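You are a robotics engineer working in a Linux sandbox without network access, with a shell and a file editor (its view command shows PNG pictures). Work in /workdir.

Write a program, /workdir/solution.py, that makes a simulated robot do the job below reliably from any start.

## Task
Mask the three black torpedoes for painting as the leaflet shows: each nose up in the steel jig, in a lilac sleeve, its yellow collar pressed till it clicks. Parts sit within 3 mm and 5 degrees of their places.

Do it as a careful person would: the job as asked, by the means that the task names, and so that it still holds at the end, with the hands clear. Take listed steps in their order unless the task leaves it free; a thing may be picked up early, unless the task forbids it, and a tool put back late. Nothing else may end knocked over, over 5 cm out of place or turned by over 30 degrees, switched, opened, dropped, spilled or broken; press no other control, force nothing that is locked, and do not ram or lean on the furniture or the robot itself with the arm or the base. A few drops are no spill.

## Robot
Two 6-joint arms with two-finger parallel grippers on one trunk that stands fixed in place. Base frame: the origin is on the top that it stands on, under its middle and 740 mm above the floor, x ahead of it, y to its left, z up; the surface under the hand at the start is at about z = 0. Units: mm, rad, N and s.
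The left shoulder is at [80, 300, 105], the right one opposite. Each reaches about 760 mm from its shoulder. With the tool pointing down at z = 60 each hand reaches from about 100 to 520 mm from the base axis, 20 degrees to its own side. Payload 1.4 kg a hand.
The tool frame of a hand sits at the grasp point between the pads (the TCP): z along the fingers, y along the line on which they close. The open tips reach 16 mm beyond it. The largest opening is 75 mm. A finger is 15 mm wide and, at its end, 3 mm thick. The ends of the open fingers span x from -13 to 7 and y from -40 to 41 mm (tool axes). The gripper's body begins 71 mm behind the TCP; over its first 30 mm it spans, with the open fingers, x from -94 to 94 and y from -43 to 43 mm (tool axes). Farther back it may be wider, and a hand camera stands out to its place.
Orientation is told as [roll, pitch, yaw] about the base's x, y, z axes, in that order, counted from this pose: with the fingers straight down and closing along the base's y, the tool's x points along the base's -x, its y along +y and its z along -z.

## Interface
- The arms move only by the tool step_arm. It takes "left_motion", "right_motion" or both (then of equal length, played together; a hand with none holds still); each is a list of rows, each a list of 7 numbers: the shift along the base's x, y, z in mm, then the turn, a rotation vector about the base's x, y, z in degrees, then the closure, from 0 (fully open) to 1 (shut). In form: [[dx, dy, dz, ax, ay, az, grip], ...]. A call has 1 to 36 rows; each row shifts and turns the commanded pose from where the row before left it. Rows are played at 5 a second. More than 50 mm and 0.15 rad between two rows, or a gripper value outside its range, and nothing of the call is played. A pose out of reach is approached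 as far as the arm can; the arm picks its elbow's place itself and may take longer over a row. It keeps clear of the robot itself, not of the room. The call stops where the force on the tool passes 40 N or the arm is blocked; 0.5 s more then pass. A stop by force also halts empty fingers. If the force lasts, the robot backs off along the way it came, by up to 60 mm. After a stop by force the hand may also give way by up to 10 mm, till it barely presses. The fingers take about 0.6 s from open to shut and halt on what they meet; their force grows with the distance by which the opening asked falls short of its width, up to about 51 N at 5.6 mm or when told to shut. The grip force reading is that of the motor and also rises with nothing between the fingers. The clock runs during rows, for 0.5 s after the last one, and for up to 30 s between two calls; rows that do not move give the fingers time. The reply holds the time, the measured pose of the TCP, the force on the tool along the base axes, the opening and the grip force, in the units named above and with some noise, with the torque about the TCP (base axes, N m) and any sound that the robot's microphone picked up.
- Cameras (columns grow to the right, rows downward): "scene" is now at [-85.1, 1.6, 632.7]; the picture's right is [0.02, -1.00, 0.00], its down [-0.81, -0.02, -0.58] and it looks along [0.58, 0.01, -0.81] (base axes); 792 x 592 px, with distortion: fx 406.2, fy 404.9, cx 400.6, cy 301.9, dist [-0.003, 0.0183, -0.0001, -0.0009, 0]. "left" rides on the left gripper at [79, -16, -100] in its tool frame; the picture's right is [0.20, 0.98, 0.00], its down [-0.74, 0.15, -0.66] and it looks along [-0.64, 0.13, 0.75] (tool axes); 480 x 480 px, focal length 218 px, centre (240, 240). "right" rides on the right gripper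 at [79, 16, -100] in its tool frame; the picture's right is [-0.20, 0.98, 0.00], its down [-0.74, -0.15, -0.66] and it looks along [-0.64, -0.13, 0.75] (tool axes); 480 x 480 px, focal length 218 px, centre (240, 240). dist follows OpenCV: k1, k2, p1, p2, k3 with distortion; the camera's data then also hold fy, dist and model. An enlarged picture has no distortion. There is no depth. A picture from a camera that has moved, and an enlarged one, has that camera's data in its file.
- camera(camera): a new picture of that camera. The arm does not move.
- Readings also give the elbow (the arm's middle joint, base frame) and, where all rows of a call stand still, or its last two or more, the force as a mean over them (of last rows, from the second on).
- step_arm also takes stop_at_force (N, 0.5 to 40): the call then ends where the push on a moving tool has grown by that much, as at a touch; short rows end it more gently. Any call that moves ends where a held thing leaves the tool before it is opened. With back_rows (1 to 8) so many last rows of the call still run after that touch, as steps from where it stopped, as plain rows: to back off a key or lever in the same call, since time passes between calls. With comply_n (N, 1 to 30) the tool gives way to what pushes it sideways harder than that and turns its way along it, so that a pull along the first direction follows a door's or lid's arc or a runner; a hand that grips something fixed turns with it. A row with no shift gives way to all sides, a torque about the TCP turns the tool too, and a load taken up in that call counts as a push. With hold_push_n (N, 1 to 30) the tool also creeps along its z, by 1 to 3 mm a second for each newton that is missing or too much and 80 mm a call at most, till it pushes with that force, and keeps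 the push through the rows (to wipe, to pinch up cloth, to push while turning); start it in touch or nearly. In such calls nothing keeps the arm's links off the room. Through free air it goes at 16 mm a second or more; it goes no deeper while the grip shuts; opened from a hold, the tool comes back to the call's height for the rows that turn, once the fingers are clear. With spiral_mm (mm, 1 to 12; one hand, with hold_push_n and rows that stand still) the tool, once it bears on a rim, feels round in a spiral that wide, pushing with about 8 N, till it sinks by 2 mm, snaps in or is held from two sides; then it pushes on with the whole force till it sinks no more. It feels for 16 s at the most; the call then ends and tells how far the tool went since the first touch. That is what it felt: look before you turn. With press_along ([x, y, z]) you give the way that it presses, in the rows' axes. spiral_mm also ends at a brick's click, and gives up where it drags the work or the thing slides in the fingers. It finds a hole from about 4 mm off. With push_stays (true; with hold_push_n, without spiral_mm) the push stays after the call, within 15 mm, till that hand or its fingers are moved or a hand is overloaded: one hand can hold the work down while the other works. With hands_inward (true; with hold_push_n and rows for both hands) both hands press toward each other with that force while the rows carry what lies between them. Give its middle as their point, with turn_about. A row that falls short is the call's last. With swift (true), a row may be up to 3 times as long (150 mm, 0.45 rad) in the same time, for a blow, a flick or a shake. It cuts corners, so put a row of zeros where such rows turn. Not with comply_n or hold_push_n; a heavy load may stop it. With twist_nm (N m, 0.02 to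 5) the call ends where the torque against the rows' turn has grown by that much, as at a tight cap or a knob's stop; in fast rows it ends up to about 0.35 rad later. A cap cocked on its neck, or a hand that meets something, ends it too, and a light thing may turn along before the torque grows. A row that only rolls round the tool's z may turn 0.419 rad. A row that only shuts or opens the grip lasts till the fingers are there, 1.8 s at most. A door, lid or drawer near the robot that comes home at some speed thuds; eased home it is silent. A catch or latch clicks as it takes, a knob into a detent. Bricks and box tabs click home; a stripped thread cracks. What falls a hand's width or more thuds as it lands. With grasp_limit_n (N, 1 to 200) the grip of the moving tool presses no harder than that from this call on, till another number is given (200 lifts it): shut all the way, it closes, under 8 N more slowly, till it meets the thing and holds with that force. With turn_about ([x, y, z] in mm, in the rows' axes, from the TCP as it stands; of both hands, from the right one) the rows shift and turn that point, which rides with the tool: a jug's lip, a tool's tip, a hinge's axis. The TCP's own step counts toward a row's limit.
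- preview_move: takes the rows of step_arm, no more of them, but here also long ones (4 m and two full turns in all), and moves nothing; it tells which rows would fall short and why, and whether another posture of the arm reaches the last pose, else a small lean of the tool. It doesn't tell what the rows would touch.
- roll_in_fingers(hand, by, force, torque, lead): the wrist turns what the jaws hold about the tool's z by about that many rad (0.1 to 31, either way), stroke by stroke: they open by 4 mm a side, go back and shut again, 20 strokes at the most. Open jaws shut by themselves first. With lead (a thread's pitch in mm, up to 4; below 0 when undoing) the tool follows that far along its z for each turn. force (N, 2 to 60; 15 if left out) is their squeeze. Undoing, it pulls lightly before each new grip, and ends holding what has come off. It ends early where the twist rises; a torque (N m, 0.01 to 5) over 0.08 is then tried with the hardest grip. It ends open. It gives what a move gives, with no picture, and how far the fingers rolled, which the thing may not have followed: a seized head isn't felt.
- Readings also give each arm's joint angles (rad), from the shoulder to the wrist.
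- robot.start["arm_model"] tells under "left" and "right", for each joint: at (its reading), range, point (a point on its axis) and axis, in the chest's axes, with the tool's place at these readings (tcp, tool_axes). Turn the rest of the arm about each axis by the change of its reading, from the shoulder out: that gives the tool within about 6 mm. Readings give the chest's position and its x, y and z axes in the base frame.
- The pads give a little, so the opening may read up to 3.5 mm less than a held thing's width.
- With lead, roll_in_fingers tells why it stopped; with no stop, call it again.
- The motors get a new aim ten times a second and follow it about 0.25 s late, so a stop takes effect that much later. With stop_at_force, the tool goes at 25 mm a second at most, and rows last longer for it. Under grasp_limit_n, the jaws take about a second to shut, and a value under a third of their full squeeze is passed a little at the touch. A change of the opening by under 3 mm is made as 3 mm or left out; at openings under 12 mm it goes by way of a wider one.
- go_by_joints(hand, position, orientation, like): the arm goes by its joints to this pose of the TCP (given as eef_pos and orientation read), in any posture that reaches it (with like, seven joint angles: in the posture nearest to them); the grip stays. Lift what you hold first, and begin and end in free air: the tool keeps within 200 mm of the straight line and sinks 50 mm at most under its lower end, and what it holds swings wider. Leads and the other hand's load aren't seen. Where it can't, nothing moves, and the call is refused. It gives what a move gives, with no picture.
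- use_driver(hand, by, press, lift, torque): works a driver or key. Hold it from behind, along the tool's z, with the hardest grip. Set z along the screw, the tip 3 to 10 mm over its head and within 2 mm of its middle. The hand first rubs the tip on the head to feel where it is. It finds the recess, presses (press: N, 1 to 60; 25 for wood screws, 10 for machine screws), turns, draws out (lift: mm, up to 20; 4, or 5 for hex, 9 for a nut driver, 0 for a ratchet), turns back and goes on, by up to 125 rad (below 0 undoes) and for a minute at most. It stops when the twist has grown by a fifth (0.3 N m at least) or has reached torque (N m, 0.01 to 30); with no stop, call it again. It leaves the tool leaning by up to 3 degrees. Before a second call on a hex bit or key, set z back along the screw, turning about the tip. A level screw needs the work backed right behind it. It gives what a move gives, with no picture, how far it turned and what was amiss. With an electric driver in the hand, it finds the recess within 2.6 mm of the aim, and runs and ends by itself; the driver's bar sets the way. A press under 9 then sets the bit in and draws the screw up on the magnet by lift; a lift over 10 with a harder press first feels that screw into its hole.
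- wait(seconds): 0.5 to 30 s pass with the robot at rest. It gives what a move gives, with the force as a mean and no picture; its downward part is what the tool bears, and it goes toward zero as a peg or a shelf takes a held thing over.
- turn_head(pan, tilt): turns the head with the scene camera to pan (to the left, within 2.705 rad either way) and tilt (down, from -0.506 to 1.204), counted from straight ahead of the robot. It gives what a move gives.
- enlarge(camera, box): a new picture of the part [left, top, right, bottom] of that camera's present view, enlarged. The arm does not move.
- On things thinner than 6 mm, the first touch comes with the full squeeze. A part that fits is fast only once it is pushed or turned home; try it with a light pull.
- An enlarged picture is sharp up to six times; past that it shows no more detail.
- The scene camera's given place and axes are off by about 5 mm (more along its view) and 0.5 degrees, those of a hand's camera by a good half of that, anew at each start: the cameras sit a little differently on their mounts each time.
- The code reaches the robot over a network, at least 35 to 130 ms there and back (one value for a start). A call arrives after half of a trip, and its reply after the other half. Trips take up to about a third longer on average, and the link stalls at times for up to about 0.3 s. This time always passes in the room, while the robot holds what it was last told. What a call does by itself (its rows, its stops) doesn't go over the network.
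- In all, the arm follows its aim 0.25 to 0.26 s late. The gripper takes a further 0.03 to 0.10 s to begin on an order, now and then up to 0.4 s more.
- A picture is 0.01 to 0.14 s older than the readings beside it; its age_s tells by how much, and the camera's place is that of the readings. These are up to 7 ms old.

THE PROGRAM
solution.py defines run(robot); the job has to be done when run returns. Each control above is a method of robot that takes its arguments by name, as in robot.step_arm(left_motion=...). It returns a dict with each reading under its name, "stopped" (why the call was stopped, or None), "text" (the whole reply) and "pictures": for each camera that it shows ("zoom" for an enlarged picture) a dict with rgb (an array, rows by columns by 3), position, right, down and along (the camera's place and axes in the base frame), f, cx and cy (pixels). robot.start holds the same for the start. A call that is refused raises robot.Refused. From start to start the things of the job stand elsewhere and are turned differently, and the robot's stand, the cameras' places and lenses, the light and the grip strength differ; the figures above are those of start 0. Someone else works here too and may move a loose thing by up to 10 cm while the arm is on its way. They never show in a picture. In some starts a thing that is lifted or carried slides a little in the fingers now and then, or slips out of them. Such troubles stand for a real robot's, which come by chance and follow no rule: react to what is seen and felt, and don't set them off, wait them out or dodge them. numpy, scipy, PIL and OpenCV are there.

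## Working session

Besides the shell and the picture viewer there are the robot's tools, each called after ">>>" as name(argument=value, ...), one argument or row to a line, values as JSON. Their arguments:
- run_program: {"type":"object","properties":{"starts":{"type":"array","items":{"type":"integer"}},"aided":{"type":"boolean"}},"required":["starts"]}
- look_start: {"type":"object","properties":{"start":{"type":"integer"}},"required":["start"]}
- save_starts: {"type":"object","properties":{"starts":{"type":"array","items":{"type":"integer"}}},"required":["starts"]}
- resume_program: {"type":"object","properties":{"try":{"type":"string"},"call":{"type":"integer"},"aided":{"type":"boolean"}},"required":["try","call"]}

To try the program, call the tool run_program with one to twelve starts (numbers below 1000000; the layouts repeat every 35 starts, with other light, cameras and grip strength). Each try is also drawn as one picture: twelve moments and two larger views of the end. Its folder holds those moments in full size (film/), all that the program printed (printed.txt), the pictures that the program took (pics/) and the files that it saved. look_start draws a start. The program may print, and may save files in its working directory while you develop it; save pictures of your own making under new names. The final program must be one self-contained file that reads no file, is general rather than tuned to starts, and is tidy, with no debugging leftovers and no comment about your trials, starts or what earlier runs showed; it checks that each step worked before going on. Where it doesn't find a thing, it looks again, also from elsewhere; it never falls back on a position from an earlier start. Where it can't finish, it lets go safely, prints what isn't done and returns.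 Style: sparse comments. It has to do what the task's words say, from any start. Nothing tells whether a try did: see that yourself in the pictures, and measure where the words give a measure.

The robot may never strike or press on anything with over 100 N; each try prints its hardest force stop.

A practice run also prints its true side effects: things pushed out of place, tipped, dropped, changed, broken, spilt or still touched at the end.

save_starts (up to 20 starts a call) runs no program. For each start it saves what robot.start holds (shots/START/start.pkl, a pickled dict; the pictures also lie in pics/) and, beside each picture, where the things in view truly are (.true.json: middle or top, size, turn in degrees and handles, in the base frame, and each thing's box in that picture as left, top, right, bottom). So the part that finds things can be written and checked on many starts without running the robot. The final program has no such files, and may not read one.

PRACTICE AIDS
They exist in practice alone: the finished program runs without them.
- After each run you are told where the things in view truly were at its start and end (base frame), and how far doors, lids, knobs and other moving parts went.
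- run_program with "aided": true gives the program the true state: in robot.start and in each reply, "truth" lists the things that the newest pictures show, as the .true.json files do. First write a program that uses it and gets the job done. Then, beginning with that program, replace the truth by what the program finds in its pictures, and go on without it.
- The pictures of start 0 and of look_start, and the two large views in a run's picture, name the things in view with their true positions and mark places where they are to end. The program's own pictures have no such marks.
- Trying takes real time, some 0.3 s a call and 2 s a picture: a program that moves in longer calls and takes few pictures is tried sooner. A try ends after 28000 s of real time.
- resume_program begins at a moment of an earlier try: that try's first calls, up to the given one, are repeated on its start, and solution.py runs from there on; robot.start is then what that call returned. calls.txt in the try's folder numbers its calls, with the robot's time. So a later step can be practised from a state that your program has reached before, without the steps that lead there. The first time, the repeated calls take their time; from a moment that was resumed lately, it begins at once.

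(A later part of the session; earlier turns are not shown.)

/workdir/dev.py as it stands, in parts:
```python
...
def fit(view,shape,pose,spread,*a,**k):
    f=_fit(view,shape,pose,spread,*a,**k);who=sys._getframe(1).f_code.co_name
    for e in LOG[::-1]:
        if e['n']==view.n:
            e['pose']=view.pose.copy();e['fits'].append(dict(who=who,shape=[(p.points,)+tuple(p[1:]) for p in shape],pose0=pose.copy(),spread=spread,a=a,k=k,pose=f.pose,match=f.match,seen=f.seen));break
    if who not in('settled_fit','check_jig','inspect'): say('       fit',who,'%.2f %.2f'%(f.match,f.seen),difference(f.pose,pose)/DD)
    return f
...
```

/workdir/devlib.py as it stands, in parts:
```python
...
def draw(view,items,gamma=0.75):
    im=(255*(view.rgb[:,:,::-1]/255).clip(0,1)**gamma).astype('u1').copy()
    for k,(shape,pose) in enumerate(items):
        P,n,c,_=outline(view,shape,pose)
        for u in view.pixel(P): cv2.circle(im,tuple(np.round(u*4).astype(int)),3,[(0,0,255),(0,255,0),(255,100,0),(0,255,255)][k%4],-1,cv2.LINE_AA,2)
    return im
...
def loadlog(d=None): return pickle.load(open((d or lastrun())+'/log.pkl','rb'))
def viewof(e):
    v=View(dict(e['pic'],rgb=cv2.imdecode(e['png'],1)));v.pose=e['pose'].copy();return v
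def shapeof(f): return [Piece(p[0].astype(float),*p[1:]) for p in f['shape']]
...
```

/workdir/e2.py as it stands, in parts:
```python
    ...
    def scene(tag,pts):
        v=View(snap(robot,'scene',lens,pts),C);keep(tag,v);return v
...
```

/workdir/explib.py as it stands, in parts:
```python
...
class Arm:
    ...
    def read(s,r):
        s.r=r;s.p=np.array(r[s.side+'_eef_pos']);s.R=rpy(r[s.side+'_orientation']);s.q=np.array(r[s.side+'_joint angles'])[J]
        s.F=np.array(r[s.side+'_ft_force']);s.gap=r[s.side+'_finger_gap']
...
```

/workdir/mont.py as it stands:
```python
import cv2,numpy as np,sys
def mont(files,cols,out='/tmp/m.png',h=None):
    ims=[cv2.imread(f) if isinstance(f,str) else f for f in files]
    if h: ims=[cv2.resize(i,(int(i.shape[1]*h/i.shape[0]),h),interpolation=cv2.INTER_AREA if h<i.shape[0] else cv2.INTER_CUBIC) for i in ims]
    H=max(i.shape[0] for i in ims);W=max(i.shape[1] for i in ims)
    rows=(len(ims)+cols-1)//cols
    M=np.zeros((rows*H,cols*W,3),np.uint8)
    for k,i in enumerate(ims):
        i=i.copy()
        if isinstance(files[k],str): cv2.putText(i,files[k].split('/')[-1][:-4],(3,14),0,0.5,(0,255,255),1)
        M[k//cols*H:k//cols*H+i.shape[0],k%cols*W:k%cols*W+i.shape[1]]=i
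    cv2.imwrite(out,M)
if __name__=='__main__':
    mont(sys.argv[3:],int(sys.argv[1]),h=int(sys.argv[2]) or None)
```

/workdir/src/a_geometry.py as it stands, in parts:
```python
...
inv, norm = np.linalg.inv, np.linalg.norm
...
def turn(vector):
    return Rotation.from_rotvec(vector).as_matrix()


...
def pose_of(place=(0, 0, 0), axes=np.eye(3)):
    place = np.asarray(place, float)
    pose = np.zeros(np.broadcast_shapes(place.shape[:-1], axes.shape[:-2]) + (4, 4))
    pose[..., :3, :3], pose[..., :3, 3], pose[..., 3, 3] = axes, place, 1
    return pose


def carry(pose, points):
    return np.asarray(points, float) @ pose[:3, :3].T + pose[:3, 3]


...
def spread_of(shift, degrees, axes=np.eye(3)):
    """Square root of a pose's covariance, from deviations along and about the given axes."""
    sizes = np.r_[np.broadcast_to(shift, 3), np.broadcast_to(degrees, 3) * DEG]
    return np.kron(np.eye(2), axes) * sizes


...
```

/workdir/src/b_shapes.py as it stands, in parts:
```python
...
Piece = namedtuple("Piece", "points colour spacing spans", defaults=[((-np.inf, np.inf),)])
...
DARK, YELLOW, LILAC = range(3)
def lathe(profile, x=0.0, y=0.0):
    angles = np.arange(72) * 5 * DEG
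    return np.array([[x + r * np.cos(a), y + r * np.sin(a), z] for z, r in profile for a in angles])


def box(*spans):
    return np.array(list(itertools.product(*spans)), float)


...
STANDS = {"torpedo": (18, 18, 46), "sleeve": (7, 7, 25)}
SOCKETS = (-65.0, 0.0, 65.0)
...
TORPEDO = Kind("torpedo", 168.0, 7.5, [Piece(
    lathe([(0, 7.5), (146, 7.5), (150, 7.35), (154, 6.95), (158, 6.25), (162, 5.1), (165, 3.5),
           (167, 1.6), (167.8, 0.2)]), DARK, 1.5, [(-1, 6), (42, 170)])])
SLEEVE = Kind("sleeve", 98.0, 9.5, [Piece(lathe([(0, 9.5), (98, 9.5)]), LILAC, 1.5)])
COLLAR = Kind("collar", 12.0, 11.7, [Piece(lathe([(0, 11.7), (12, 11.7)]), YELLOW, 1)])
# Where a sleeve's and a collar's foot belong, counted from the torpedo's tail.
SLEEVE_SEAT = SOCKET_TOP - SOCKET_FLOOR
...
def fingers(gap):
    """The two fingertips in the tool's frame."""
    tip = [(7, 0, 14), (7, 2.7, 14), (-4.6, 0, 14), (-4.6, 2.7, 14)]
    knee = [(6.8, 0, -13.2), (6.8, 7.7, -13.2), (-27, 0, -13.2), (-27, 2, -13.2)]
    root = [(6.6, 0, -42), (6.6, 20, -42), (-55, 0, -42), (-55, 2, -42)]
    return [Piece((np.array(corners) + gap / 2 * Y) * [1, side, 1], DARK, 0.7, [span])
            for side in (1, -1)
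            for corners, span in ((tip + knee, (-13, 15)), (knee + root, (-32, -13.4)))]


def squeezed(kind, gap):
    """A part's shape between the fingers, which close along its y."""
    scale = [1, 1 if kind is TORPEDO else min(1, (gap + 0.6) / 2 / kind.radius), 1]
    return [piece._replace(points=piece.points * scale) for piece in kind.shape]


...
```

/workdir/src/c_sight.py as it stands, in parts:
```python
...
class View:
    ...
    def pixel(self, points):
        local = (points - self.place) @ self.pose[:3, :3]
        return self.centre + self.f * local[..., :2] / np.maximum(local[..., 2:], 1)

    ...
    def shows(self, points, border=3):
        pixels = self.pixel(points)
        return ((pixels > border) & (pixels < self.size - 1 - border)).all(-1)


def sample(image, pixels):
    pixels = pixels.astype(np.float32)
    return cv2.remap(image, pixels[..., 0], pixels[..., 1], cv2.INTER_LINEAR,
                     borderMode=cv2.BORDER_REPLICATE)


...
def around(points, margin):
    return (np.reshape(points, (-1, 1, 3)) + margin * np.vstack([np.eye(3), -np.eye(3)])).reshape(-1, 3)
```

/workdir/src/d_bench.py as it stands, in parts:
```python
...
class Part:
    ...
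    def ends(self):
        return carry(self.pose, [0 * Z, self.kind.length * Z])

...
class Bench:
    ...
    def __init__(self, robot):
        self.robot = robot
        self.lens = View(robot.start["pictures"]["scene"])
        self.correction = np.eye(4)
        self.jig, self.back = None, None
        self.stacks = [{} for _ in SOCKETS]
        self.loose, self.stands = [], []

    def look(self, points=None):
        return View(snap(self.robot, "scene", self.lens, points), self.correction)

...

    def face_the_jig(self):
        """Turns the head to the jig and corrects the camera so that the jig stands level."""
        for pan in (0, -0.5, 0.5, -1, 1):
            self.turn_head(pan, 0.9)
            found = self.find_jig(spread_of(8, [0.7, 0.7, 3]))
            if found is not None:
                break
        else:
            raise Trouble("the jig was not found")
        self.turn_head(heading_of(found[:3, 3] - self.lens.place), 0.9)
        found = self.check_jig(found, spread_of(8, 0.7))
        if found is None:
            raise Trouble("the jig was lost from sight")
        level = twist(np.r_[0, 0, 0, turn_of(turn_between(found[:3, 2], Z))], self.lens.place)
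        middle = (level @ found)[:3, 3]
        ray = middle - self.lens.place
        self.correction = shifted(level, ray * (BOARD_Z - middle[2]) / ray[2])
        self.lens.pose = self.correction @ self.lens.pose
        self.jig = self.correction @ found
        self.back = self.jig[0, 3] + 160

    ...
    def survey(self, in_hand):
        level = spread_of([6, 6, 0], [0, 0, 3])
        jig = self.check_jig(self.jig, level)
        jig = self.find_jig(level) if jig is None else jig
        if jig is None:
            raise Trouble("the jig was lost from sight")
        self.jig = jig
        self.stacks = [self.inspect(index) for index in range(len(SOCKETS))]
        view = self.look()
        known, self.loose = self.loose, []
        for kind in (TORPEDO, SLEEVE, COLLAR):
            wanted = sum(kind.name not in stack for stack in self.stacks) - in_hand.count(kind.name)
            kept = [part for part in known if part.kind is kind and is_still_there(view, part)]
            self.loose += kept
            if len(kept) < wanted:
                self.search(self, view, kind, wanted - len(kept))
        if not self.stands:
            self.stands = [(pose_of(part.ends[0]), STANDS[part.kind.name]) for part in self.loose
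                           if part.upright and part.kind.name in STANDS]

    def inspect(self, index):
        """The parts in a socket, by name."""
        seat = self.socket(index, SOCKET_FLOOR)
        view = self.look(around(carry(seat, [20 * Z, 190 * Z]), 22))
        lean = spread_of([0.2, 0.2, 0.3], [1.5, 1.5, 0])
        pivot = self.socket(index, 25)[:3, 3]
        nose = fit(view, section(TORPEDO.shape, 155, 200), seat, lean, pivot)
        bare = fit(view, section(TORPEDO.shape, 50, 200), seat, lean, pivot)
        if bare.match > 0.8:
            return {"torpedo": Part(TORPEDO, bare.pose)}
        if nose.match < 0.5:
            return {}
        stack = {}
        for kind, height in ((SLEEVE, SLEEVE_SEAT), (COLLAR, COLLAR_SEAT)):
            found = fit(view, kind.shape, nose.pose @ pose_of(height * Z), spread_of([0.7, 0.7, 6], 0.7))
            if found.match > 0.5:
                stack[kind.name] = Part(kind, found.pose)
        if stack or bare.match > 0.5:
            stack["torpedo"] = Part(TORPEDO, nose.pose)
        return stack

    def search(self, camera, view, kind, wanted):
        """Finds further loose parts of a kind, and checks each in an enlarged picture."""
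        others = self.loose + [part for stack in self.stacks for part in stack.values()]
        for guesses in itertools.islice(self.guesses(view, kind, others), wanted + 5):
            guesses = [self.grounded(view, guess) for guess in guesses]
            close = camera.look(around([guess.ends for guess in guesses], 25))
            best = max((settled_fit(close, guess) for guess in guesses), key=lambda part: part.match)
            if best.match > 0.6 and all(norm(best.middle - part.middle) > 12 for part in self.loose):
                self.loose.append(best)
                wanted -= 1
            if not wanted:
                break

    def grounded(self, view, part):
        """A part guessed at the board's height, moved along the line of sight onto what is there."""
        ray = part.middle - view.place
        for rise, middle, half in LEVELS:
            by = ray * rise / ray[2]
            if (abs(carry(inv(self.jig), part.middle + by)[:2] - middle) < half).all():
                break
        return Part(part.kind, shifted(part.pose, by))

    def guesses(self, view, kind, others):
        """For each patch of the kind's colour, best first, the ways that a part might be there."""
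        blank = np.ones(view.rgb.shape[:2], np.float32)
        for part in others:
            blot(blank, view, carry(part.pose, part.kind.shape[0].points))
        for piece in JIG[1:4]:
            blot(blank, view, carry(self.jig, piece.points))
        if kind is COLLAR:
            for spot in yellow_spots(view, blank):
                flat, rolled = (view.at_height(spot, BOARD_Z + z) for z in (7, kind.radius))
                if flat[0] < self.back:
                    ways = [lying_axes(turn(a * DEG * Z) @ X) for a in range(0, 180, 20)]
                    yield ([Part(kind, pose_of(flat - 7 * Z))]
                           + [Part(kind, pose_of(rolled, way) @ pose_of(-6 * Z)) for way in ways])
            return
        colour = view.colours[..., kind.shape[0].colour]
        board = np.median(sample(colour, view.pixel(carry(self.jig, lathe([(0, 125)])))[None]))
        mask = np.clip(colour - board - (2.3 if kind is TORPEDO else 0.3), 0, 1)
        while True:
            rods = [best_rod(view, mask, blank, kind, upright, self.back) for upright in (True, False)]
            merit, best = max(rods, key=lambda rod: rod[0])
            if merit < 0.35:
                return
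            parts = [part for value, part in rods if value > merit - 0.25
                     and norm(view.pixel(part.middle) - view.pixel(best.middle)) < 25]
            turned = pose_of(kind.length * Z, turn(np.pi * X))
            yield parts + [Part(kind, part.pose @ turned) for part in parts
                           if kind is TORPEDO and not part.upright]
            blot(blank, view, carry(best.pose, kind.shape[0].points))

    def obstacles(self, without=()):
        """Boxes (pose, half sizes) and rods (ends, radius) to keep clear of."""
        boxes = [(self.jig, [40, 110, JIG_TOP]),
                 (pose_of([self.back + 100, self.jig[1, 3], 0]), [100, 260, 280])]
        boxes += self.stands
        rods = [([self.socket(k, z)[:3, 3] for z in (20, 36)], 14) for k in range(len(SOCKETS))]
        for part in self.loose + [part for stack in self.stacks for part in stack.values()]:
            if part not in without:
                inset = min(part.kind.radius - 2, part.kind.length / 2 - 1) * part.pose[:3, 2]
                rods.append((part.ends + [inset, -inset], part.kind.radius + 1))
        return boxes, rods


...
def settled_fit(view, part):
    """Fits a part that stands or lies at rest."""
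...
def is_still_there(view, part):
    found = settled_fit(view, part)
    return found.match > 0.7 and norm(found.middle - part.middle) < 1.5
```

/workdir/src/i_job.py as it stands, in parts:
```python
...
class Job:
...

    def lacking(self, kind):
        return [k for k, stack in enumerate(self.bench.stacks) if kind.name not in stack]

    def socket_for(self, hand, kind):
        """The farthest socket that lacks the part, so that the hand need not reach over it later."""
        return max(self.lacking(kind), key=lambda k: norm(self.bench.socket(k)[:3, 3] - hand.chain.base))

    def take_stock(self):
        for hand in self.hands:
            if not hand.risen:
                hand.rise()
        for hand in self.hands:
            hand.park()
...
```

View /workdir/start0/pics/000_scene.png

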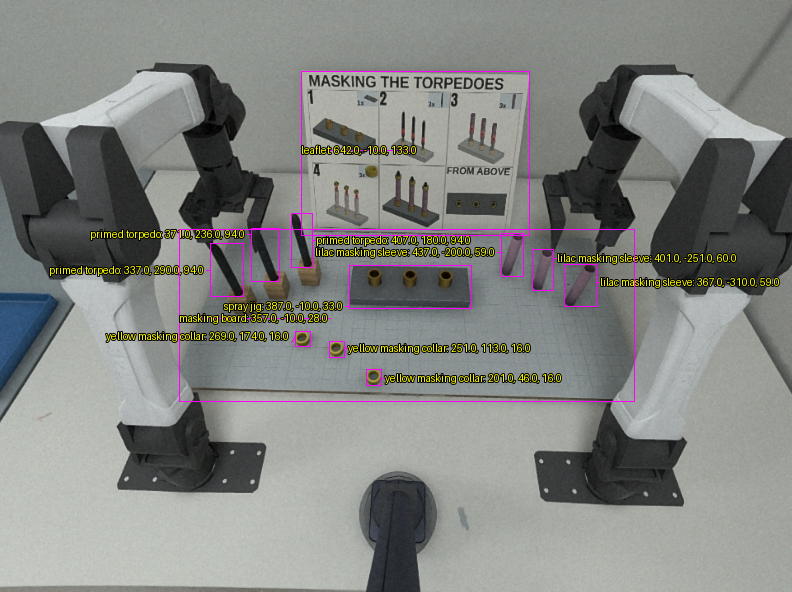

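```bash
cd /workdir && ls runs | tail -14; ls runs/011_start10*; cat runs/011_start10*/dev.txt | grep -v "fit " | tail -30; ls shots | head -50 | tr '\n' ' '
```

```text
009_start2
010_start2
011_start0
011_start1
011_start10
011_start11
011_start23
011_start33
011_start4
011_start5
011_start6
011_start7
011_start8
011_start9
calls.txt
dev.txt
film
film.png
log.pkl
moves.pkl
pics
printed.txt
solution.py
state
[313 420s]    lower 15 [ 0.1 -2.0 13.5] mouth -17.9 lean [0.3 0.2] F [2.5 1.5 1.4] gap 22.0 TRUE [ 337 -162  173] t1 167.0
[314 421s]    lower 12 [-0.1 -0.0 10.1] mouth -21.3 lean [-0.0  0.0] F [4.9 0.7 3.1] gap 22.0 TRUE [ 338 -161  170] t1 164.0
[315 423s]    lower 3 [-0.6  1.4  1.8] mouth -29.6 lean [-0.2  0.1] F [3.3 1.0 2.4] gap 22.0 TRUE [ 337 -160  161] t2 155.0
[317 425s]    grip (40,) gap 40.2 N 0.0
[320 431s]    grip (17,) gap 17.1 N 0.0
[325 437s]    tip [-0.5  1.6  1.7] F [3.9 0.8 2.8] gap 17.1 TRUE [ 337 -160  161] t0 155.0
[326 439s]    push 4 [2.1 0.6 0.8] F [-0.4  1.8  6.1] gap 17.1 TRUE [ 339 -160  161] t1 155.0
[327 440s]    push 8 [5.0 1.4 0.5] F [-0.1  0.3  9.2] gap 17.1 TRUE [ 341 -159  161] t2 155.0
[328 441s]    push 12 [ 6.6  1.8 -0.0] F [ 0.7 -0.5 14.1] gap 17.1 TRUE [ 343 -158  161] t2 154.0
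[329 443s]    !! None ['heard: snap']
[329 443s]    push 16 [ 7.3  1.5 -1.0] F [ 0.0  0.8 18.5] gap 17.1 TRUE [ 344 -158  160] t3 153.0
[330 445s]    push 0 [5.7 3.1 0.2] F [-0.3 -1.5  0.4] gap 17.1 TRUE [ 343 -158  160] t3 153.0
[332 448s]    grip (40,) gap 40.2 N 0.0
[333 450s] CHECKPOINT step
[340 453s] SURVEY 0.5s [ 341.0 -167.7] c[ 142 -202   16]
[340 453s]    stacks s 55.5 t 16.0[0.0 0.5] | s 55.3 c 152.9 t 16.0[1.1 1.3] | s 55.5 c 152.8 t 16.0[-0.1  0.4]
[340 453s] TROUBLE no collar within reach
[340 453s] CHECKPOINT step
[346 453s] SURVEY 0.5s [ 341.0 -167.7] c[ 142 -202   16]
[346 453s]    stacks s 55.5 t 16.0[0.0 0.5] | s 55.4 c 152.8 t 16.0[1.1 1.3] | s 55.5 c 152.8 t 16.0[-0.1  0.4]
[346 453s] TROUBLE no collar within reach
[346 453s] CHECKPOINT step
[352 453s] SURVEY 0.5s [ 341.0 -167.7] c[ 142 -202   16]
[352 453s]    stacks s 55.5 t 16.0[0.0 0.5] | s 55.3 c 152.9 t 16.0[1.0 1.3] | s 55.6 c 152.8 t 16.0[-0.1  0.4]
[352 453s] TROUBLE no collar within reach
[352 453s] CHECKPOINT step
[358 453s] SURVEY 0.6s [ 341.1 -167.7] c[ 142 -202   16]
[358 453s]    stacks s 55.5 t 16.0[0.0 0.5] | s 55.4 c 152.9 t 16.0[1.0 1.3] | s 55.6 c 152.8 t 16.0[-0.1  0.4]
[358 453s] TROUBLE no collar within reach
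[358 453s] END real 556s cpu 26s
0 1 10 11 12 13 14 15 16 17 18 19 2 20 21 22 23 24 25 26 27 28 29 3 30 31 32 33 34 4 5 6 7 8 9 
```

```bash
cd /workdir && ls shots/0 shots/0/pics; python3 - <<'E'
import json,glob
for s in range(35):
    T=json.load(open(glob.glob(f'/workdir/shots/{s}/pics/*scene.true.json')[0]))
    if s==0: print(json.dumps(T)[:1500])
    T=T if isinstance(T,list) else T.get('things',T)
    def P(w): return ' '.join('%d,%d'%tuple(t['centre'][:2]) for t in T if w in t['name'])
    print(s,'J',P('jig'),'| T',P('torpedo'),'| S',P('sleeve'),'| C',P('collar'),'|',[t['name'] for t in T if not any(w in t['name'] for w in('jig','torpedo','sleeve','collar','leaflet','board'))])
E
```

```text
shots/0:
pics
start.pkl

shots/0/pics:
000_left.json
000_left.png
000_left.true.json
000_right.json
000_right.png
000_right.true.json
000_scene.json
000_scene.png
000_scene.true.json
{"time_s": 0.0, "things": [{"name": "primed torpedo", "centre": [407.0, 180.0, 94.0], "size": [15.0, 15.0, 168.0], "yaw": -90.0, "tilt": 0, "foot_top_z": [10.0, 178.0], "box": [291, 213, 312, 267]}, {"name": "lilac masking sleeve", "centre": [437.0, -200.0, 59.0], "size": [19.0, 18.0, 98.0], "yaw": -90.0, "tilt": 0, "foot_top_z": [10.0, 108.0], "box": [501, 233, 523, 276]}, {"name": "primed torpedo", "centre": [371.0, 236.0, 94.0], "size": [15.0, 15.0, 168.0], "yaw": -105.0, "tilt": 0, "foot_top_z": [10.0, 178.0], "box": [251, 228, 279, 281]}, {"name": "lilac masking sleeve", "centre": [401.0, -251.0, 60.0], "size": [19.0, 18.0, 98.0], "yaw": -91.0, "tilt": 7, "foot_top_z": [10.0, 109.0], "box": [532, 249, 553, 290]}, {"name": "primed torpedo", "centre": [337.0, 290.0, 94.0], "size": [15.0, 15.0, 168.0], "yaw": -90.0, "tilt": 0, "foot_top_z": [10.0, 178.0], "box": [210, 243, 243, 296]}, {"name":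 "lilac masking sleeve", "centre": [367.0, -310.0, 59.0], "size": [19.0, 18.0, 98.0], "yaw": -90.0, "tilt": 0, "foot_top_z": [10.0, 108.0], "box": [564, 264, 596, 306]}, {"name": "yellow masking collar", "centre": [201.0, 46.0, 16.0], "size": [24.0, 22.0, 12.0], "yaw": -126.0, "tilt": 0, "foot_top_z": [10.0, 22.0], "box": [366, 369, 381, 385]}, {"name": "yellow masking collar", "centre": [269.0, 174.0, 16.0], "size": [24.0, 22.0, 12.0], "yaw": -140.0, "tilt": 0, "foot_top_z": [10.0, 22.0], "box": [295, 331, 310, 346]}, {"name": "yellow masking collar", "centre": [251.0, 113.0, 16.0], "
0 J 387,-10 | T 407,180 371,236 337,290 | S 437,-200 401,-251 367,-310 | C 201,46 269,174 251,113 | []
1 J 387,90 | T 407,280 372,335 337,390 | S 437,-100 402,-155 367,-210 | C 202,-55 254,-150 217,67 | []
2 J 387,-110 | T 407,80 372,135 337,190 | S 437,-300 402,-355 367,-410 | C 258,-348 226,-157 203,-213 | ['blue tray']
3 J 387,-60 | T 407,130 372,185 337,240 | S 437,-250 402,-306 367,-360 | C 189,-192 312,-416 203,20 | ['blue tray']
4 J 337,-110 | T 357,80 322,135 287,190 | S 387,-300 352,-355 317,-410 | C 253,-274 235,-126 | ['blue tray']
5 J 387,-110 | T 407,80 372,135 337,190 | S 437,-300 402,-355 367,-410 | C 236,-356 195,-103 275,-226 | ['blue tray']
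6 J 387,-110 | T 407,80 372,135 337,190 | S 437,-300 402,-355 367,-410 | C 185,-163 303,-366 232,-353 | ['blue tray']
7 J 387,-110 | T 407,80 372,135 337,190 | S 437,-300 402,-355 367,-410 | C 193,-194 306,47 252,-120 | ['blue tray']
8 J 387,-110 | T 407,80 372,135 337,190 | S 437,-300 402,-355 367,-410 | C 242,-390 229,-50 303,-131 | ['blue tray']
9 J 337,-110 | T 357,80 322,135 287,190 | S 386,-305 352,-355 317,-410 | C 180,-28 253,-120 | []
10 J 337,-160 | T 357,30 322,85 287,140 | S 387,-349 352,-405 317,-460 | C 212,-441 138,-195 179,-123 | []
11 J 387,-110 | T 407,80 372,135 337,190 | S 437,-300 402,-355 367,-410 | C 265,-247 288,-457 254,-92 | []
12 J 387,-110 | T 407,80 372,135 337,190 | S 437,-300 402,-355 367,-410 | C 251,-5 247,-71 191,-201 | ['blue tray']
13 J 337,-60 | T 357,130 322,185 287,240 | S 387,-250 352,-305 317,-360 | C 183,146 209,-187 223,-1 | []
14 J 387,-110 | T 407,80 372,135 337,190 | S 437,-300 402,-355 367,-410 | C 290,-141 208,16 271,-67 | ['blue tray']
15 J 387,90 | T 408,280 372,335 337,390 | S 437,-100 402,-155 367,-210 | C 184,-63 186,13 185,62 | []
16 J 387,-110 | T 407,80 372,135 337,190 | S 437,-300 402,-355 367,-410 | C 237,-338 293,-102 267,-400 | ['blue tray']
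17 J 387,-110 | T 407,80 372,135 337,190 | S 437,-300 402,-355 367,-410 | C 206,1 298,-318 310,-460 | ['blue tray']
18 J 387,-60 | T 407,130 372,185 337,240 | S 437,-250 402,-305 367,-360 | C 285,-378 278,-52 258,-314 | ['blue tray']
19 J 385,-115 | T 406,75 371,130 337,185 | S 434,-306 399,-361 364,-415 | C 205,-16 239,-349 313,-434 | ['blue tray']
20 J 337,-10 | T 357,180 322,235 288,290 | S 387,-200 352,-255 317,-310 | C 207,84 242,34 247,-338 | []
21 J 387,-110 | T 407,80 372,135 337,190 | S 437,-300 402,-355 367,-410 | C 240,-170 267,18 248,-112 | ['blue tray']
22 J 387,-110 | T 407,80 372,135 337,190 | S 437,-300 402,-355 367,-410 | C 230,-294 278,-304 274,1 | ['blue tray']
23 J 337,-160 | T 357,30 322,85 287,140 | S 387,-350 352,-405 317,-460 | C 206,29 238,-144 | ['blue tray']
24 J 387,-110 | T 407,80 372,135 337,190 | S 437,-300 402,-355 367,-410 | C 204,-66 264,-130 264,-261 | ['blue tray']
25 J 387,-10 | T 407,180 372,235 336,289 | S 437,-200 402,-250 367,-310 | C 279,177 279,30 205,-220 | []
26 J 337,-160 | T 357,30 322,85 287,140 | S 387,-350 352,-405 317,-460 | C 213,-124 211,-8 251,-187 | ['blue tray']
27 J 387,-110 | T 407,80 372,135 337,190 | S 437,-300 402,-355 367,-410 | C 304,-416 230,-159 258,-95 | ['blue tray']
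28 J 387,-110 | T 407,80 372,135 337,190 | S 437,-300 402,-355 367,-410 | C 213,-131 284,-127 215,-379 | ['blue tray']
29 J 387,-60 | T 407,130 372,185 337,240 | S 438,-250 402,-305 367,-360 | C 269,-83 276,-340 260,-187 | ['blue tray']
30 J 387,90 | T 407,280 372,335 337,390 | S 437,-100 402,-155 367,-210 | C 306,-225 214,99 190,27 | []
31 J 387,-110 | T 407,80 372,135 337,190 | S 437,-300 402,-355 367,-410 | C 292,-253 290,28 279,-124 | ['blue tray']
32 J 387,90 | T 407,280 372,335 337,390 | S 437,-100 402,-155 367,-210 | C 197,-161 281,-136 198,-69 | []
33 J 337,-210 | T 357,-20 322,35 287,90 | S 387,-400 352,-455 | C 236,-17 134,-166 180,-166 | ['blue tray']
34 J 337,-60 | T 357,130 322,185 287,240 | S 385,-250 352,-305 317,-360 | C 159,-10 205,-299 160,-177 | []
```

```bash
cd /workdir && for d in runs/011_*; do echo -n "$d: "; grep -E "held: tcp|^.{0,14}PLAN|FIT" $d/dev.txt | awk '/PLAN/{p=$0} /FIT/{f=1} /held/{if(f){sub(/.*part /,"");printf "%s; ",$0};f=0}' | sed 's/  */ /g; s/tilt //g'; echo; done; grep -n -B3 -A12 "left the tool" runs/011_start1/dev.txt | cut -c1-200 | head -40; grep -n -B6 -A6 TROUBLE runs/011_start0/dev.txt | cut -c1-200
```

```text
runs/011_start0: [ 1.7 -0.0 110.7] 45.1; [ 2.3 -0.1 110.2] 45.3; [ 2.5 -0.0 109.8] 45.1; [-0.6 0.1 78.6] 54.0; [-0.1 0.1 78.0] 45.4; [ 0.3 -0.0 77.9] 44.9; [-4.8 0.1 18.3] 35.3; [-5.2 0.0 19.2] 28.5; [-2.4 0.1 17.8] 23.7; 
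runs/011_start1: [ 0.0 -0.2 111.7] 45.7; [ 1.7 -0.1 114.5] 46.1; [ 1.2 -0.1 112.0] 45.8; [ 1.9 0.0 77.7] 45.9; [ 1.9 0.0 76.0] 46.0; [-8.8 0.4 62.6] 70.4; [-2.0 0.2 19.0] 30.1; [-3.1 -0.1 18.1] 23.2; [-2.8 0.1 19.1] 24.5; 
runs/011_start10: [ 0.2 0.2 110.0] 45.1; [ -0.3 0.3 111.7] 45.9; [ -0.8 0.2 111.7] 45.4; [ 1.5 0.0 78.1] 46.2; [ 3.0 -0.2 76.2] 45.4; [ 2.6 -0.1 76.9] 46.6; [-2.5 -0.0 19.4] 23.7; [-0.9 -0.1 23.9] 24.5; 
runs/011_start11: [ -1.4 0.1 111.5] 44.9; [ 0.6 0.2 110.8] 45.3; [ 0.4 0.2 109.8] 45.4; [ 1.2 -0.0 77.4] 46.8; [-1.9 0.3 78.7] 46.7; [-0.6 0.2 77.6] 45.9; [-3.2 0.1 20.1] 22.2; [-0.7 -0.2 18.8] 23.6; [-1.5 -0.0 19.3] 23.7; 
runs/011_start23: [ -2.1 0.8 116.1] 45.0; [ -1.4 0.4 110.9] 45.3; [ -0.2 0.3 112.8] 45.5; [-0.5 0.0 76.8] 44.8; [ 2.0 0.1 77.6] 45.7; [ 0.6 0.2 77.3] 45.3; [-4.6 0.1 19.3] 24.5; [-2.6 0.3 19.4] 24.6; [-3.2 -0.1 21.7] 25.7; 
runs/011_start33: [ -0.0 0.3 110.6] 46.0; [ -0.9 0.3 110.2] 45.6; [ 1.0 0.2 112.3] 45.8; [ 0.5 -0.0 78.6] 46.0; [ 2.5 -0.2 78.5] 46.0; 
runs/011_start4: [ -2.6 0.6 116.4] 45.1; [ -2.5 0.1 109.6] 44.5; [ -0.4 0.0 109.3] 44.7; [-1.4 0.2 77.1] 53.1; [ 0.1 0.1 78.0] 46.4; [-1.7 0.3 78.9] 46.0; [-1.3 0.0 20.1] 25.6; [-4.4 0.1 21.1] 24.4; [-2.8 -0.1 21.4] 24.0; [-2.5 -0.0 18.9] 25.0; 
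runs/011_start5: [ 1.7 0.4 110.1] 45.7; [ 2.8 0.4 112.2] 46.1; [ 1.3 0.2 111.0] 45.4; [ 1.2 -0.0 77.2] 46.9; [-0.1 0.2 79.3] 46.0; [-0.2 0.2 77.2] 45.9; [-0.8 -0.0 20.1] 30.1; [-2.5 0.1 21.5] 24.0; [-2.4 0.0 17.9] 23.9; 
runs/011_start6: [ 0.6 0.1 111.0] 46.0; [ 0.4 0.1 112.3] 45.5; [ 1.3 0.1 111.3] 45.3; [ 1.1 -0.0 78.5] 46.2; [ 0.3 0.1 80.0] 46.0; [ 0.9 0.0 77.2] 45.1; [-3.0 0.1 19.1] 24.1; [-2.6 -0.1 16.3] 23.3; [-2.7 -0.1 18.6] 24.5; 
runs/011_start7: [ -0.2 0.2 112.5] 45.2; [ -0.6 0.1 110.3] 44.9; [ 2.7 0.1 113.3] 45.8; [ 1.4 -0.1 77.7] 45.7; [ 0.7 0.1 80.5] 46.4; [-0.3 0.1 78.6] 45.3; [-3.8 0.1 16.8] 23.5; [-2.1 -0.1 19.4] 23.9; [-1.4 0.1 18.8] 23.9; 
runs/011_start8: [ -0.2 0.2 111.9] 45.7; [ 1.2 0.3 112.9] 45.7; [ -0.7 0.2 111.2] 44.8; [ 1.0 -0.1 77.2] 47.3; [ 0.0 0.1 76.4] 53.2; [ 1.5 0.1 80.9] 45.5; [-3.6 -0.1 17.1] 29.8; [-3.1 -0.1 17.4] 24.0; [-1.9 0.0 21.3] 31.5; 
runs/011_start9: [ -0.9 0.5 118.9] 46.1; [ 1.7 -0.1 114.6] 45.5; [ 2.0 -0.2 113.9] 45.6; [-1.4 0.0 77.6] 55.3; [-2.8 0.0 80.0] 47.3; [-0.4 0.1 78.6] 49.7; [-2.5 -0.1 19.8] 23.4; [-2.4 -0.0 19.0] 23.5; [-2.7 -0.1 19.0] 23.5; 
104-[148 182s]    grip (0, 6) gap 18.7 N 4.2
105-[149 184s] CHECKPOINT fit
106-[149 184s] FIT sleeve [390.4  21.9  54.6] cost 4.3 head -16
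107:[150 187s]    !! stopped in row 10 (left hand): the held thing left the tool; the commanded pose is now the measured one ['heard: thud', 'stopped in row 10 (left hand): the held thing left the too
108:[150 187s] TROUBLE the left arm stopped: stopped in row 10 (left hand): the held thing left the tool; the commanded pose is now the measured one
109-[151 188s]    relax [  54.3 -122.2  160.7] mouth 31.3 lean [-10.1  13.0] F [0.0 0.0 0.5] gap 0.0 TRUE [ 402 -155   59] t0 10.0
110-[152 189s]    grip (40,) gap 40.0 N 0.1
111-[152 189s] CHECKPOINT step
112-[160 195s] SURVEY 0.5s [390.8  87.1] s[ 368 -211   59] s[ 403 -157   59] s-lying[ 393 -127   20] c[205 -57  16] c[ 256 -151   16] c[220  65  16]
113-[160 195s]    stacks t 16.0[ 0.0 -0.3] | t 16.0[-0.0 -0.3] | t 16.0[ 0.0 -0.3]
114-[160 195s] PLAN 0.4s cost 5.0 left sleeve [ 403.3 -156.9   59.0] tilt 45 head -53
115-[161 197s]    grip (41.0,) gap 40.0 N 0.0
116-[163 204s]        fit anchor 0.92 1.00 [ 1.1 -3.3 -1.5 -0.4  0.2 -0.0]
117-[166 208s]        fit anchor 0.89 1.00 [ 1.3  2.3 -0.6  0.0 -0.0  0.0]
118-[169 212s]    grip (0, 6) gap 17.7 N 7.1
119-[170 215s] CHECKPOINT fit
120-[170 215s] FIT sleeve [390.4  21.9  54.6] cost 4.7 head -16
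182-[246 337s] CHECKPOINT step
183-[254 342s] SURVEY 0.7s [389.6  -8.0] c[203  49  16] c[272 176  16] c[254 115  16]
184-[254 342s]    stacks s 55.9 t 16.0[0.1 0.2] | s 55.4 t 16.0[ 0.4 -0.1] | s 56.0 t 16.0[ 0.3 -0.1]
185-[254 342s] PLAN 0.6s cost 1.6 right collar [253.6 115.4  16.0] tilt 36 head 65
186-[255 346s]    grip (45.4,) gap 44.8 N 0.0
187-[257 353s]        fit anchor 0.00 1.00 [0.0 0.0 0.0 0.0 0.0 0.0]
188:[257 353s] TROUBLE the collar is not where it was
189-[257 353s] CHECKPOINT step
190-[265 360s] SURVEY 0.7s [389.6  -8.0] c[203  49  16] c[272 176  16] c[255  31  16]
191-[265 360s]    stacks s 55.9 t 16.0[0.1 0.2] | s 55.4 t 16.0[ 0.4 -0.1] | s 56.0 t 16.0[ 0.3 -0.1]
192-[265 360s] PLAN 0.6s cost 1.7 right collar [271.8 176.2  16.0] tilt 36 head 51
193-[266 363s]    grip (45.4,) gap 44.8 N 0.1
194-[268 371s]        fit anchor 1.00 1.00 [-0.4  2.1  1.2  0.0  0.1  0.0]
```

```bash
cd /workdir && cat > matchstat.py <<'E'
from devlib import *
import sys,collections
S=collections.defaultdict(list)
for d in sorted(sum([glob.glob('/workdir/runs/'+a+'*') for a in sys.argv[1:]],[])):
    if not glob.glob(d+'/log.pkl'): continue
    for e in loadlog(d):
        for i,f in enumerate(e['fits']):
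            p=f['shape'][0];key=(f['who'],e['tag'],'scene' if e['cam']=='scene' else 'hand',p[1],int(p[0][:,2].max()),int(p[3][-1][0]) if np.isfinite(p[3][-1][0]) and f['who']!='measure_held' else 0)
            S[key].append((f['match'],d.split('/')[-1],e['n']))
for k,v in sorted(S.items()):
    m=np.array([x[0] for x in v]);print(k,len(m),np.histogram(m,np.arange(0,1.01,0.1)+[0,*[1e-9]*10])[0])
pickle.dump(dict(S),open('/tmp/ms.pkl','wb'))
E
python3 matchstat.py 011
```

```text
('anchor', 'anchor', 'hand', 0, 167, 52) 72 [ 0  0  0  0  0  0  0  0  0 72]
('anchor', 'anchor', 'hand', 0, 167, 110) 70 [ 0  0  0  0  0  0  0  1 16 53]
('anchor', 'anchor', 'hand', 0, 167, 140) 66 [ 0  0  0  0  1  2  2 12  7 42]
('anchor', 'anchor', 'hand', 0, 167, 153) 32 [ 0  0  0  0  0  0  0  0  2 30]
('anchor', 'anchor', 'hand', 1, 12, -1) 65 [ 1  0  0  0  0  0  0  0  0 64]
('anchor', 'anchor', 'hand', 2, 98, -1) 72 [ 0  0  0  0  0  0  0  0  1 71]
('check_jig', 'check_jig', 'scene', 0, 20, 0) 296 [  0   0   0   0   0   0  25 129  54  88]
('find_fingers', 'find_fingers', 'hand', 0, 14, -13) 24 [ 0  0  0  0  1  1  4 15  3  0]
('inspect', 'inspect', 'scene', 0, 167, 50) 372 [ 72 133  53   0   0   0   0   0   0 114]
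('inspect', 'inspect', 'scene', 0, 167, 155) 372 [ 18  24  30   0   0   0   0   0   3 297]
('inspect', 'inspect', 'scene', 1, 12, 0) 186 [116   0   0   0   0   0   0   1  69   0]
('inspect', 'inspect', 'scene', 2, 98, 0) 186 [ 0  0  0  0  0  0  0 13 89 84]
('measure_held', 'measure_held', 'hand', 0, 167, 0) 72 [ 0  0  0  0  0  0  0  0  0 72]
('measure_held', 'measure_held', 'hand', 1, 12, 0) 65 [ 0  0  0  0  0  0  4 40 21  0]
('measure_held', 'measure_held', 'hand', 2, 98, 0) 70 [ 0  0  0  0  0  0  0  2 13 55]
('measure_held', 'measure_held', 'scene', 0, 167, 0) 72 [ 0  0  0  0  0  0  0  0  3 69]
('measure_held', 'measure_held', 'scene', 1, 12, 0) 65 [ 0  0  0  8 29 23  5  0  0  0]
('measure_held', 'measure_held', 'scene', 2, 98, 0) 70 [ 0  0  0  2  0  0  1  9  7 51]
('settled_fit', 'search', 'scene', 0, 167, 42) 28 [ 0  0  2 13 13  0  0  0  0  0]
('settled_fit', 'search', 'scene', 0, 167, 52) 36 [ 0  0  0  0  0  0  0  0  0 36]
('settled_fit', 'search', 'scene', 1, 12, -1) 2420 [  0  28 520 794 488 143  95  49  43 260]
('settled_fit', 'search', 'scene', 2, 98, -1) 154 [ 0  0  0  0  9 61 13  1 37 33]
('settled_fit', 'survey', 'scene', 0, 167, 52) 36 [ 0  0  0  0  0  0  0  0  0 36]
('settled_fit', 'survey', 'scene', 1, 12, -1) 261 [  1   0   0   0   0   0   8  74 145  33]
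('settled_fit', 'survey', 'scene', 2, 98, -1) 142 [  0   0   0   0   0   0   1   1   2 138]
('sight_jig', 'sight_jig', 'hand', 0, 20, 0) 228 [  0   0   0   0   0   0   8  28 105  87]
```

```bash
cd /workdir && cat > low.py <<'E'
# low.py WHO count : the lowest matches of /tmp/ms.pkl -> /tmp/m.png
from devlib import *
import sys
S=pickle.load(open('/tmp/ms.pkl','rb'));v=sorted(x for k,l in S.items() if all(w in map(str,k) for w in sys.argv[1].split(',')) for x in l)[:int(sys.argv[2])]
ims=[]
for m,d,n in v:
    e=[e for e in loadlog('/workdir/runs/'+d) if e['n']==n][0];im=draw(viewof(e),[(shapeof(f),f['pose']) for f in e['fits'][-1:]])
    cv2.putText(im,'%s %d %.2f'%(d,n,m),(3,20),0,0.65,(0,255,255),2);ims.append(im)
mont(ims,3,h=400)
E
python3 low.py find_fingers 6
```

```text
(no output)
```

View /tmp/m.png

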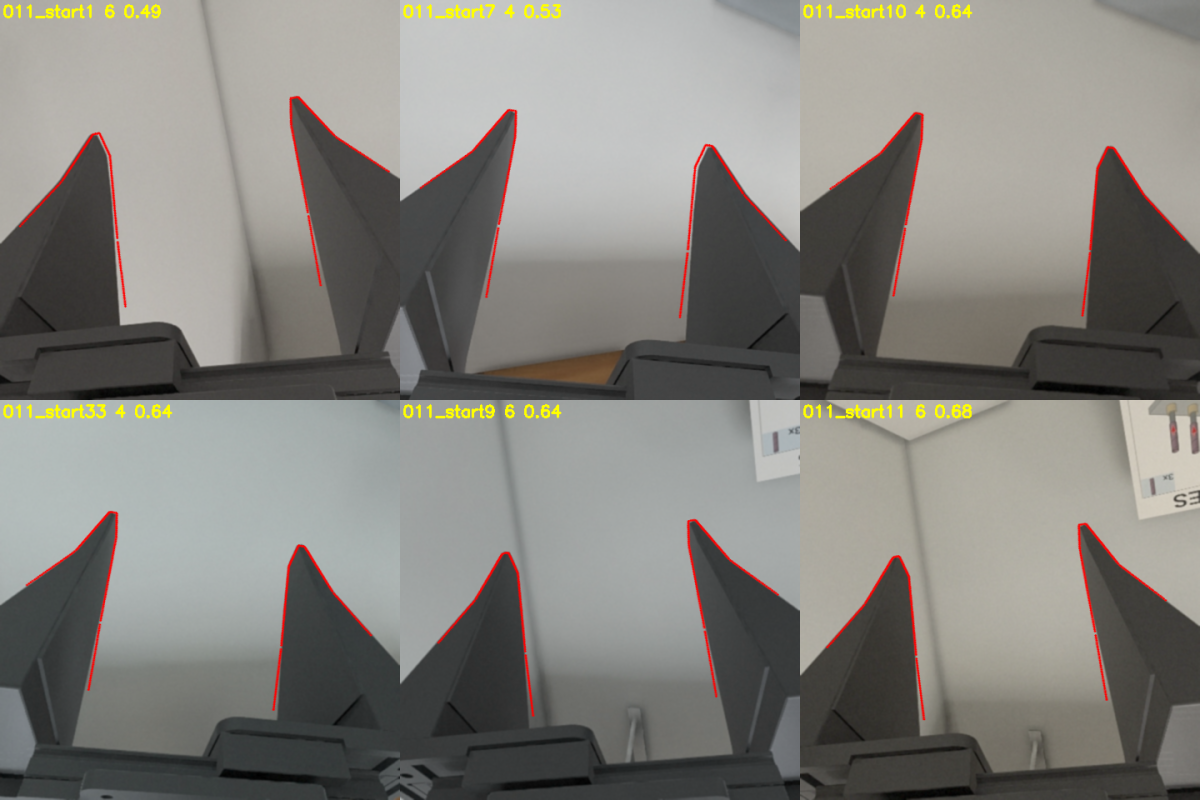

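```bash
cd /workdir && cat > /tmp/ff.py <<'E'
import sys;sys.path.insert(0,'/workdir')
from devlib import *
E=[e for d in sorted(glob.glob('/workdir/runs/011*')) for e in loadlog(d) if e['tag']=='find_fingers']
V=[viewof(e) for e in E];P0=[e['fits'][0]['pose0'] for e in E];P1=[e['fits'][0]['pose'] for e in E]
gaps=[2*e['fits'][0]['shape'][0][0][0,1] for e in E]
def fg(gap,p):
    tip=[(7,p[0],14),(7,2.7+p[1],14),(-4.6+p[2],p[0],14),(-4.6+p[2],2.7,14)]
    knee=[(6.8,0,-13.2),(6.8,7.7+p[3],-13.2),(-27+p[4],0,-13.2),(-27+p[4],2,-13.2)]
    root=[(6.6,0,-42),(6.6,20+p[5],-42),(-55+p[6],0,-42),(-55+p[6],2,-42)]
    return [Piece((np.array(c)+gap/2*Y)*[1,s,1],DARK,0.7,[sp]) for s in(1,-1) for c,sp in((tip+knee,(-13,15)),(knee+root,(-32,-13.4)))]
from scipy.optimize import minimize
def score(p,v=False):
    F=[fit(vw,fg(g,p),P,spread_of(4,0.3),vw.place) for vw,g,P in zip(V,gaps,P0)]
    d=np.array([(inv(P)@f.pose)[:3,3] for f,P in zip(F,P1)])
    if v: print(np.array([f.match for f in F]),d.mean(0),d.std(0),np.array([(inv(P)@f.pose)[:3,3] for f,P in zip(F,P0)]).mean(0))
    return -np.mean([f.match for f in F])+0.02*np.sum(d.mean(0)**2)
p=np.zeros(7);b=score(p,1)
for st in (1,0.5):
  for i,s in ((6,3),(4,1.5),(2,1),(5,.6),(3,.3),(1,.3)):
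    for sg in(1,-1):
        while 1:
            q=p.copy();q[i]+=sg*s*st;c=score(q)
            if c<b-1e-3: p,b=q,c
            else: break
  print(p,b)
score(p,1)
E
time python3 /tmp/ff.py
```

```text
[0.77 0.76 0.76 0.77 0.77 0.8  0.76 0.77 0.76 0.81 0.78 0.78 0.78 0.8  0.77 0.76 0.8  0.79 0.77 0.78 0.78 0.81 0.8  0.77] [ 0.06 -0.01 -0.06] [0.3  0.12 0.51] [-0.13 -0.37  0.92]
[0.  0.  0.  0.  1.5 0.6 9. ] -0.8838123269669903
[0.   0.15 0.   0.   1.5  0.6  7.5 ] -0.8885911989320564
[0.9  0.89 0.89 0.88 0.89 0.86 0.87 0.88 0.89 0.87 0.89 0.89 0.88 0.89 0.89 0.88 0.9  0.9  0.88 0.91 0.9  0.89 0.91 0.9 ] [-0.11 -0.01 -0.02] [0.29 0.12 0.51] [-0.3  -0.37  0.96]
real	0m29.501s
user	0m24.989s
sys	0m4.574s
```

```bash
cd /workdir && mkdir -p old/v011 && cp src/* dev.py old/v011/ && diff <(cat src/*.py dev.py) solution.py | head -5; grep -n "root = \|knee = \|tip = " src/b_shapes.py; tail -22 runs/011_start0/printed.txt; grep -n "survey\|in_hand" src/*.py
```

```text
674c674
<     STIFFNESS = np.array([80, 80, 80, 10, 10, 10]) * 1000.0
---
>     STIFFNESS = np.array([80, 80, 80, 40, 10, 10]) * 1000.0
42:    tip = [(7, 0, 14), (7, 2.7, 14), (-4.6, 0, 14), (-4.6, 2.7, 14)]
43:    knee = [(6.8, 0, -13.2), (6.8, 7.7, -13.2), (-27, 0, -13.2), (-27, 2, -13.2)]
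44:    root = [(6.6, 0, -42), (6.6, 20, -42), (-55, 0, -42), (-55, 2, -42)]
the collar is not where it was
src/d_bench.py:106:    def survey(self, in_hand):
src/d_bench.py:117:            wanted = sum(kind.name not in stack for stack in self.stacks) - in_hand.count(kind.name)
src/i_job.py:31:        self.bench.survey([hand.held.kind.name for hand in self.hands if hand.held])
```

```bash
cd /workdir && cat > ed.py <<'E'
def sub(path,old,new):
    s=open('/workdir/'+path).read()
    assert s.count(old)==1,(path,s.count(old),old[:60])
    open('/workdir/'+path,'w').write(s.replace(old,new))
def span(path,start,end,new):
    s=open('/workdir/'+path).read()
    assert s.count(start)==1,(path,s.count(start),start)
    a=s.index(start);b=s.index(end,a+1) if end else len(s)
    open('/workdir/'+path,'w').write(s[:a]+new+s[b:])
E
python3 - <<'E'
from ed import *
B='src/b_shapes.py'
span(B,"    tip = [(7, 0, 14)","    return [Piece((np.array(corners)",'''    tip = [(7, 0, 14), (7, 2.85, 14), (-4.6, 0, 14), (-4.6, 2.7, 14)]
    knee = [(6.8, 0, -13.2), (6.8, 7.7, -13.2), (-25.5, 0, -13.2), (-25.5, 2, -13.2)]
    root = [(6.6, 0, -42), (6.6, 20.6, -42), (-47.5, 0, -42), (-47.5, 2, -42)]
''')
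sub(B,"# Where a sleeve's and a collar's foot belong","KINDS = (TORPEDO, SLEEVE, COLLAR)\n# Where a sleeve's and a collar's foot belong")
sub(B,"def squeezed(kind, gap):",'''def end_for_end(kind):
    return pose_of(kind.length * Z, turn(np.pi * X))


def squeezed(kind, gap):''')

D='src/d_bench.py'
sub(D,"self.loose, self.stands = [], []","self.loose, self.in_hand, self.stands = [], [], []")
sub(D,"    def face_the_jig(self):",'''    def lacking(self, kind):
        return [k for k, stack in enumerate(self.stacks) if kind.name not in stack]

    def missing(self, kind):
        """How many parts of a kind are not accounted for."""
        return len(self.lacking(kind)) - sum(part.kind is kind for part in self.loose + self.in_hand)

    @property
    def parts(self):
        return self.loose + [part for stack in self.stacks for part in stack.values()]

    def face_the_jig(self):''')
span(D,"        self.jig = jig\n        self.stacks","    def inspect",'''        self.jig, self.in_hand = jig, in_hand
        self.stacks = [self.inspect(index) for index in range(len(SOCKETS))]
        view = self.look()
        self.loose = [part for part in self.loose if is_still_there(view, part)]
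        self.search(self, view)

''')
span(D,"    def search(self, camera","    def grounded",'''    def search(self, camera, view):
        """Looks for the missing parts in a view, and checks each in an enlarged picture."""
        for kind in KINDS:
            patches = self.guesses(view, kind)
            for _ in range(8):
                guesses = next(patches, None) if self.missing(kind) > 0 else None
                if guesses:
                    self.check_guesses(camera, [self.grounded(view, guess) for guess in guesses])

    def check_guesses(self, camera, guesses):
        view = camera.look(around([guess.ends for guess in guesses], 25))
        part = max((settled_fit(view, guess) for guess in guesses),
                   key=lambda part: part.match + 0.1 * part.upright)
        if part.match > 0.6 and all(norm(part.middle - other.middle) > 12 for other in self.parts):
            self.loose.append(part)
            if part.upright and part.kind.name in STANDS:
                self.stands = [stand for stand in self.stands if norm(stand[0][:3, 3] - part.ends[0]) > 12]
                self.stands.append((pose_of(part.ends[0]), STANDS[part.kind.name]))

''')
sub(D,"def guesses(self, view, kind, others):","def guesses(self, view, kind):")
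sub(D,"        for part in others:\n","        for part in self.parts:\n")
sub(D,'''        board = np.median(sample(colour, view.pixel(carry(self.jig, lathe([(0, 125)])))[None]))
''','''        spots = carry(self.jig, box(range(-190, 131, 40), range(-360, 361, 40), [0]))
        spots = view.pixel(spots[view.shows(spots)])
        board = np.median(sample(colour, spots[None]) if len(spots) > 20 else colour)
''')
sub(D,'''            turned = pose_of(kind.length * Z, turn(np.pi * X))
            yield parts + [Part(kind, part.pose @ turned) for part in parts
''','''            yield parts + [Part(kind, part.pose @ end_for_end(kind)) for part in parts
''')
sub(D,"        for part in self.loose + [part for stack in self.stacks for part in stack.values()]:\n","        for part in self.parts:\n")
E
python3 -m py_compile src/d_bench.py && echo ok
```

```text
ok
```

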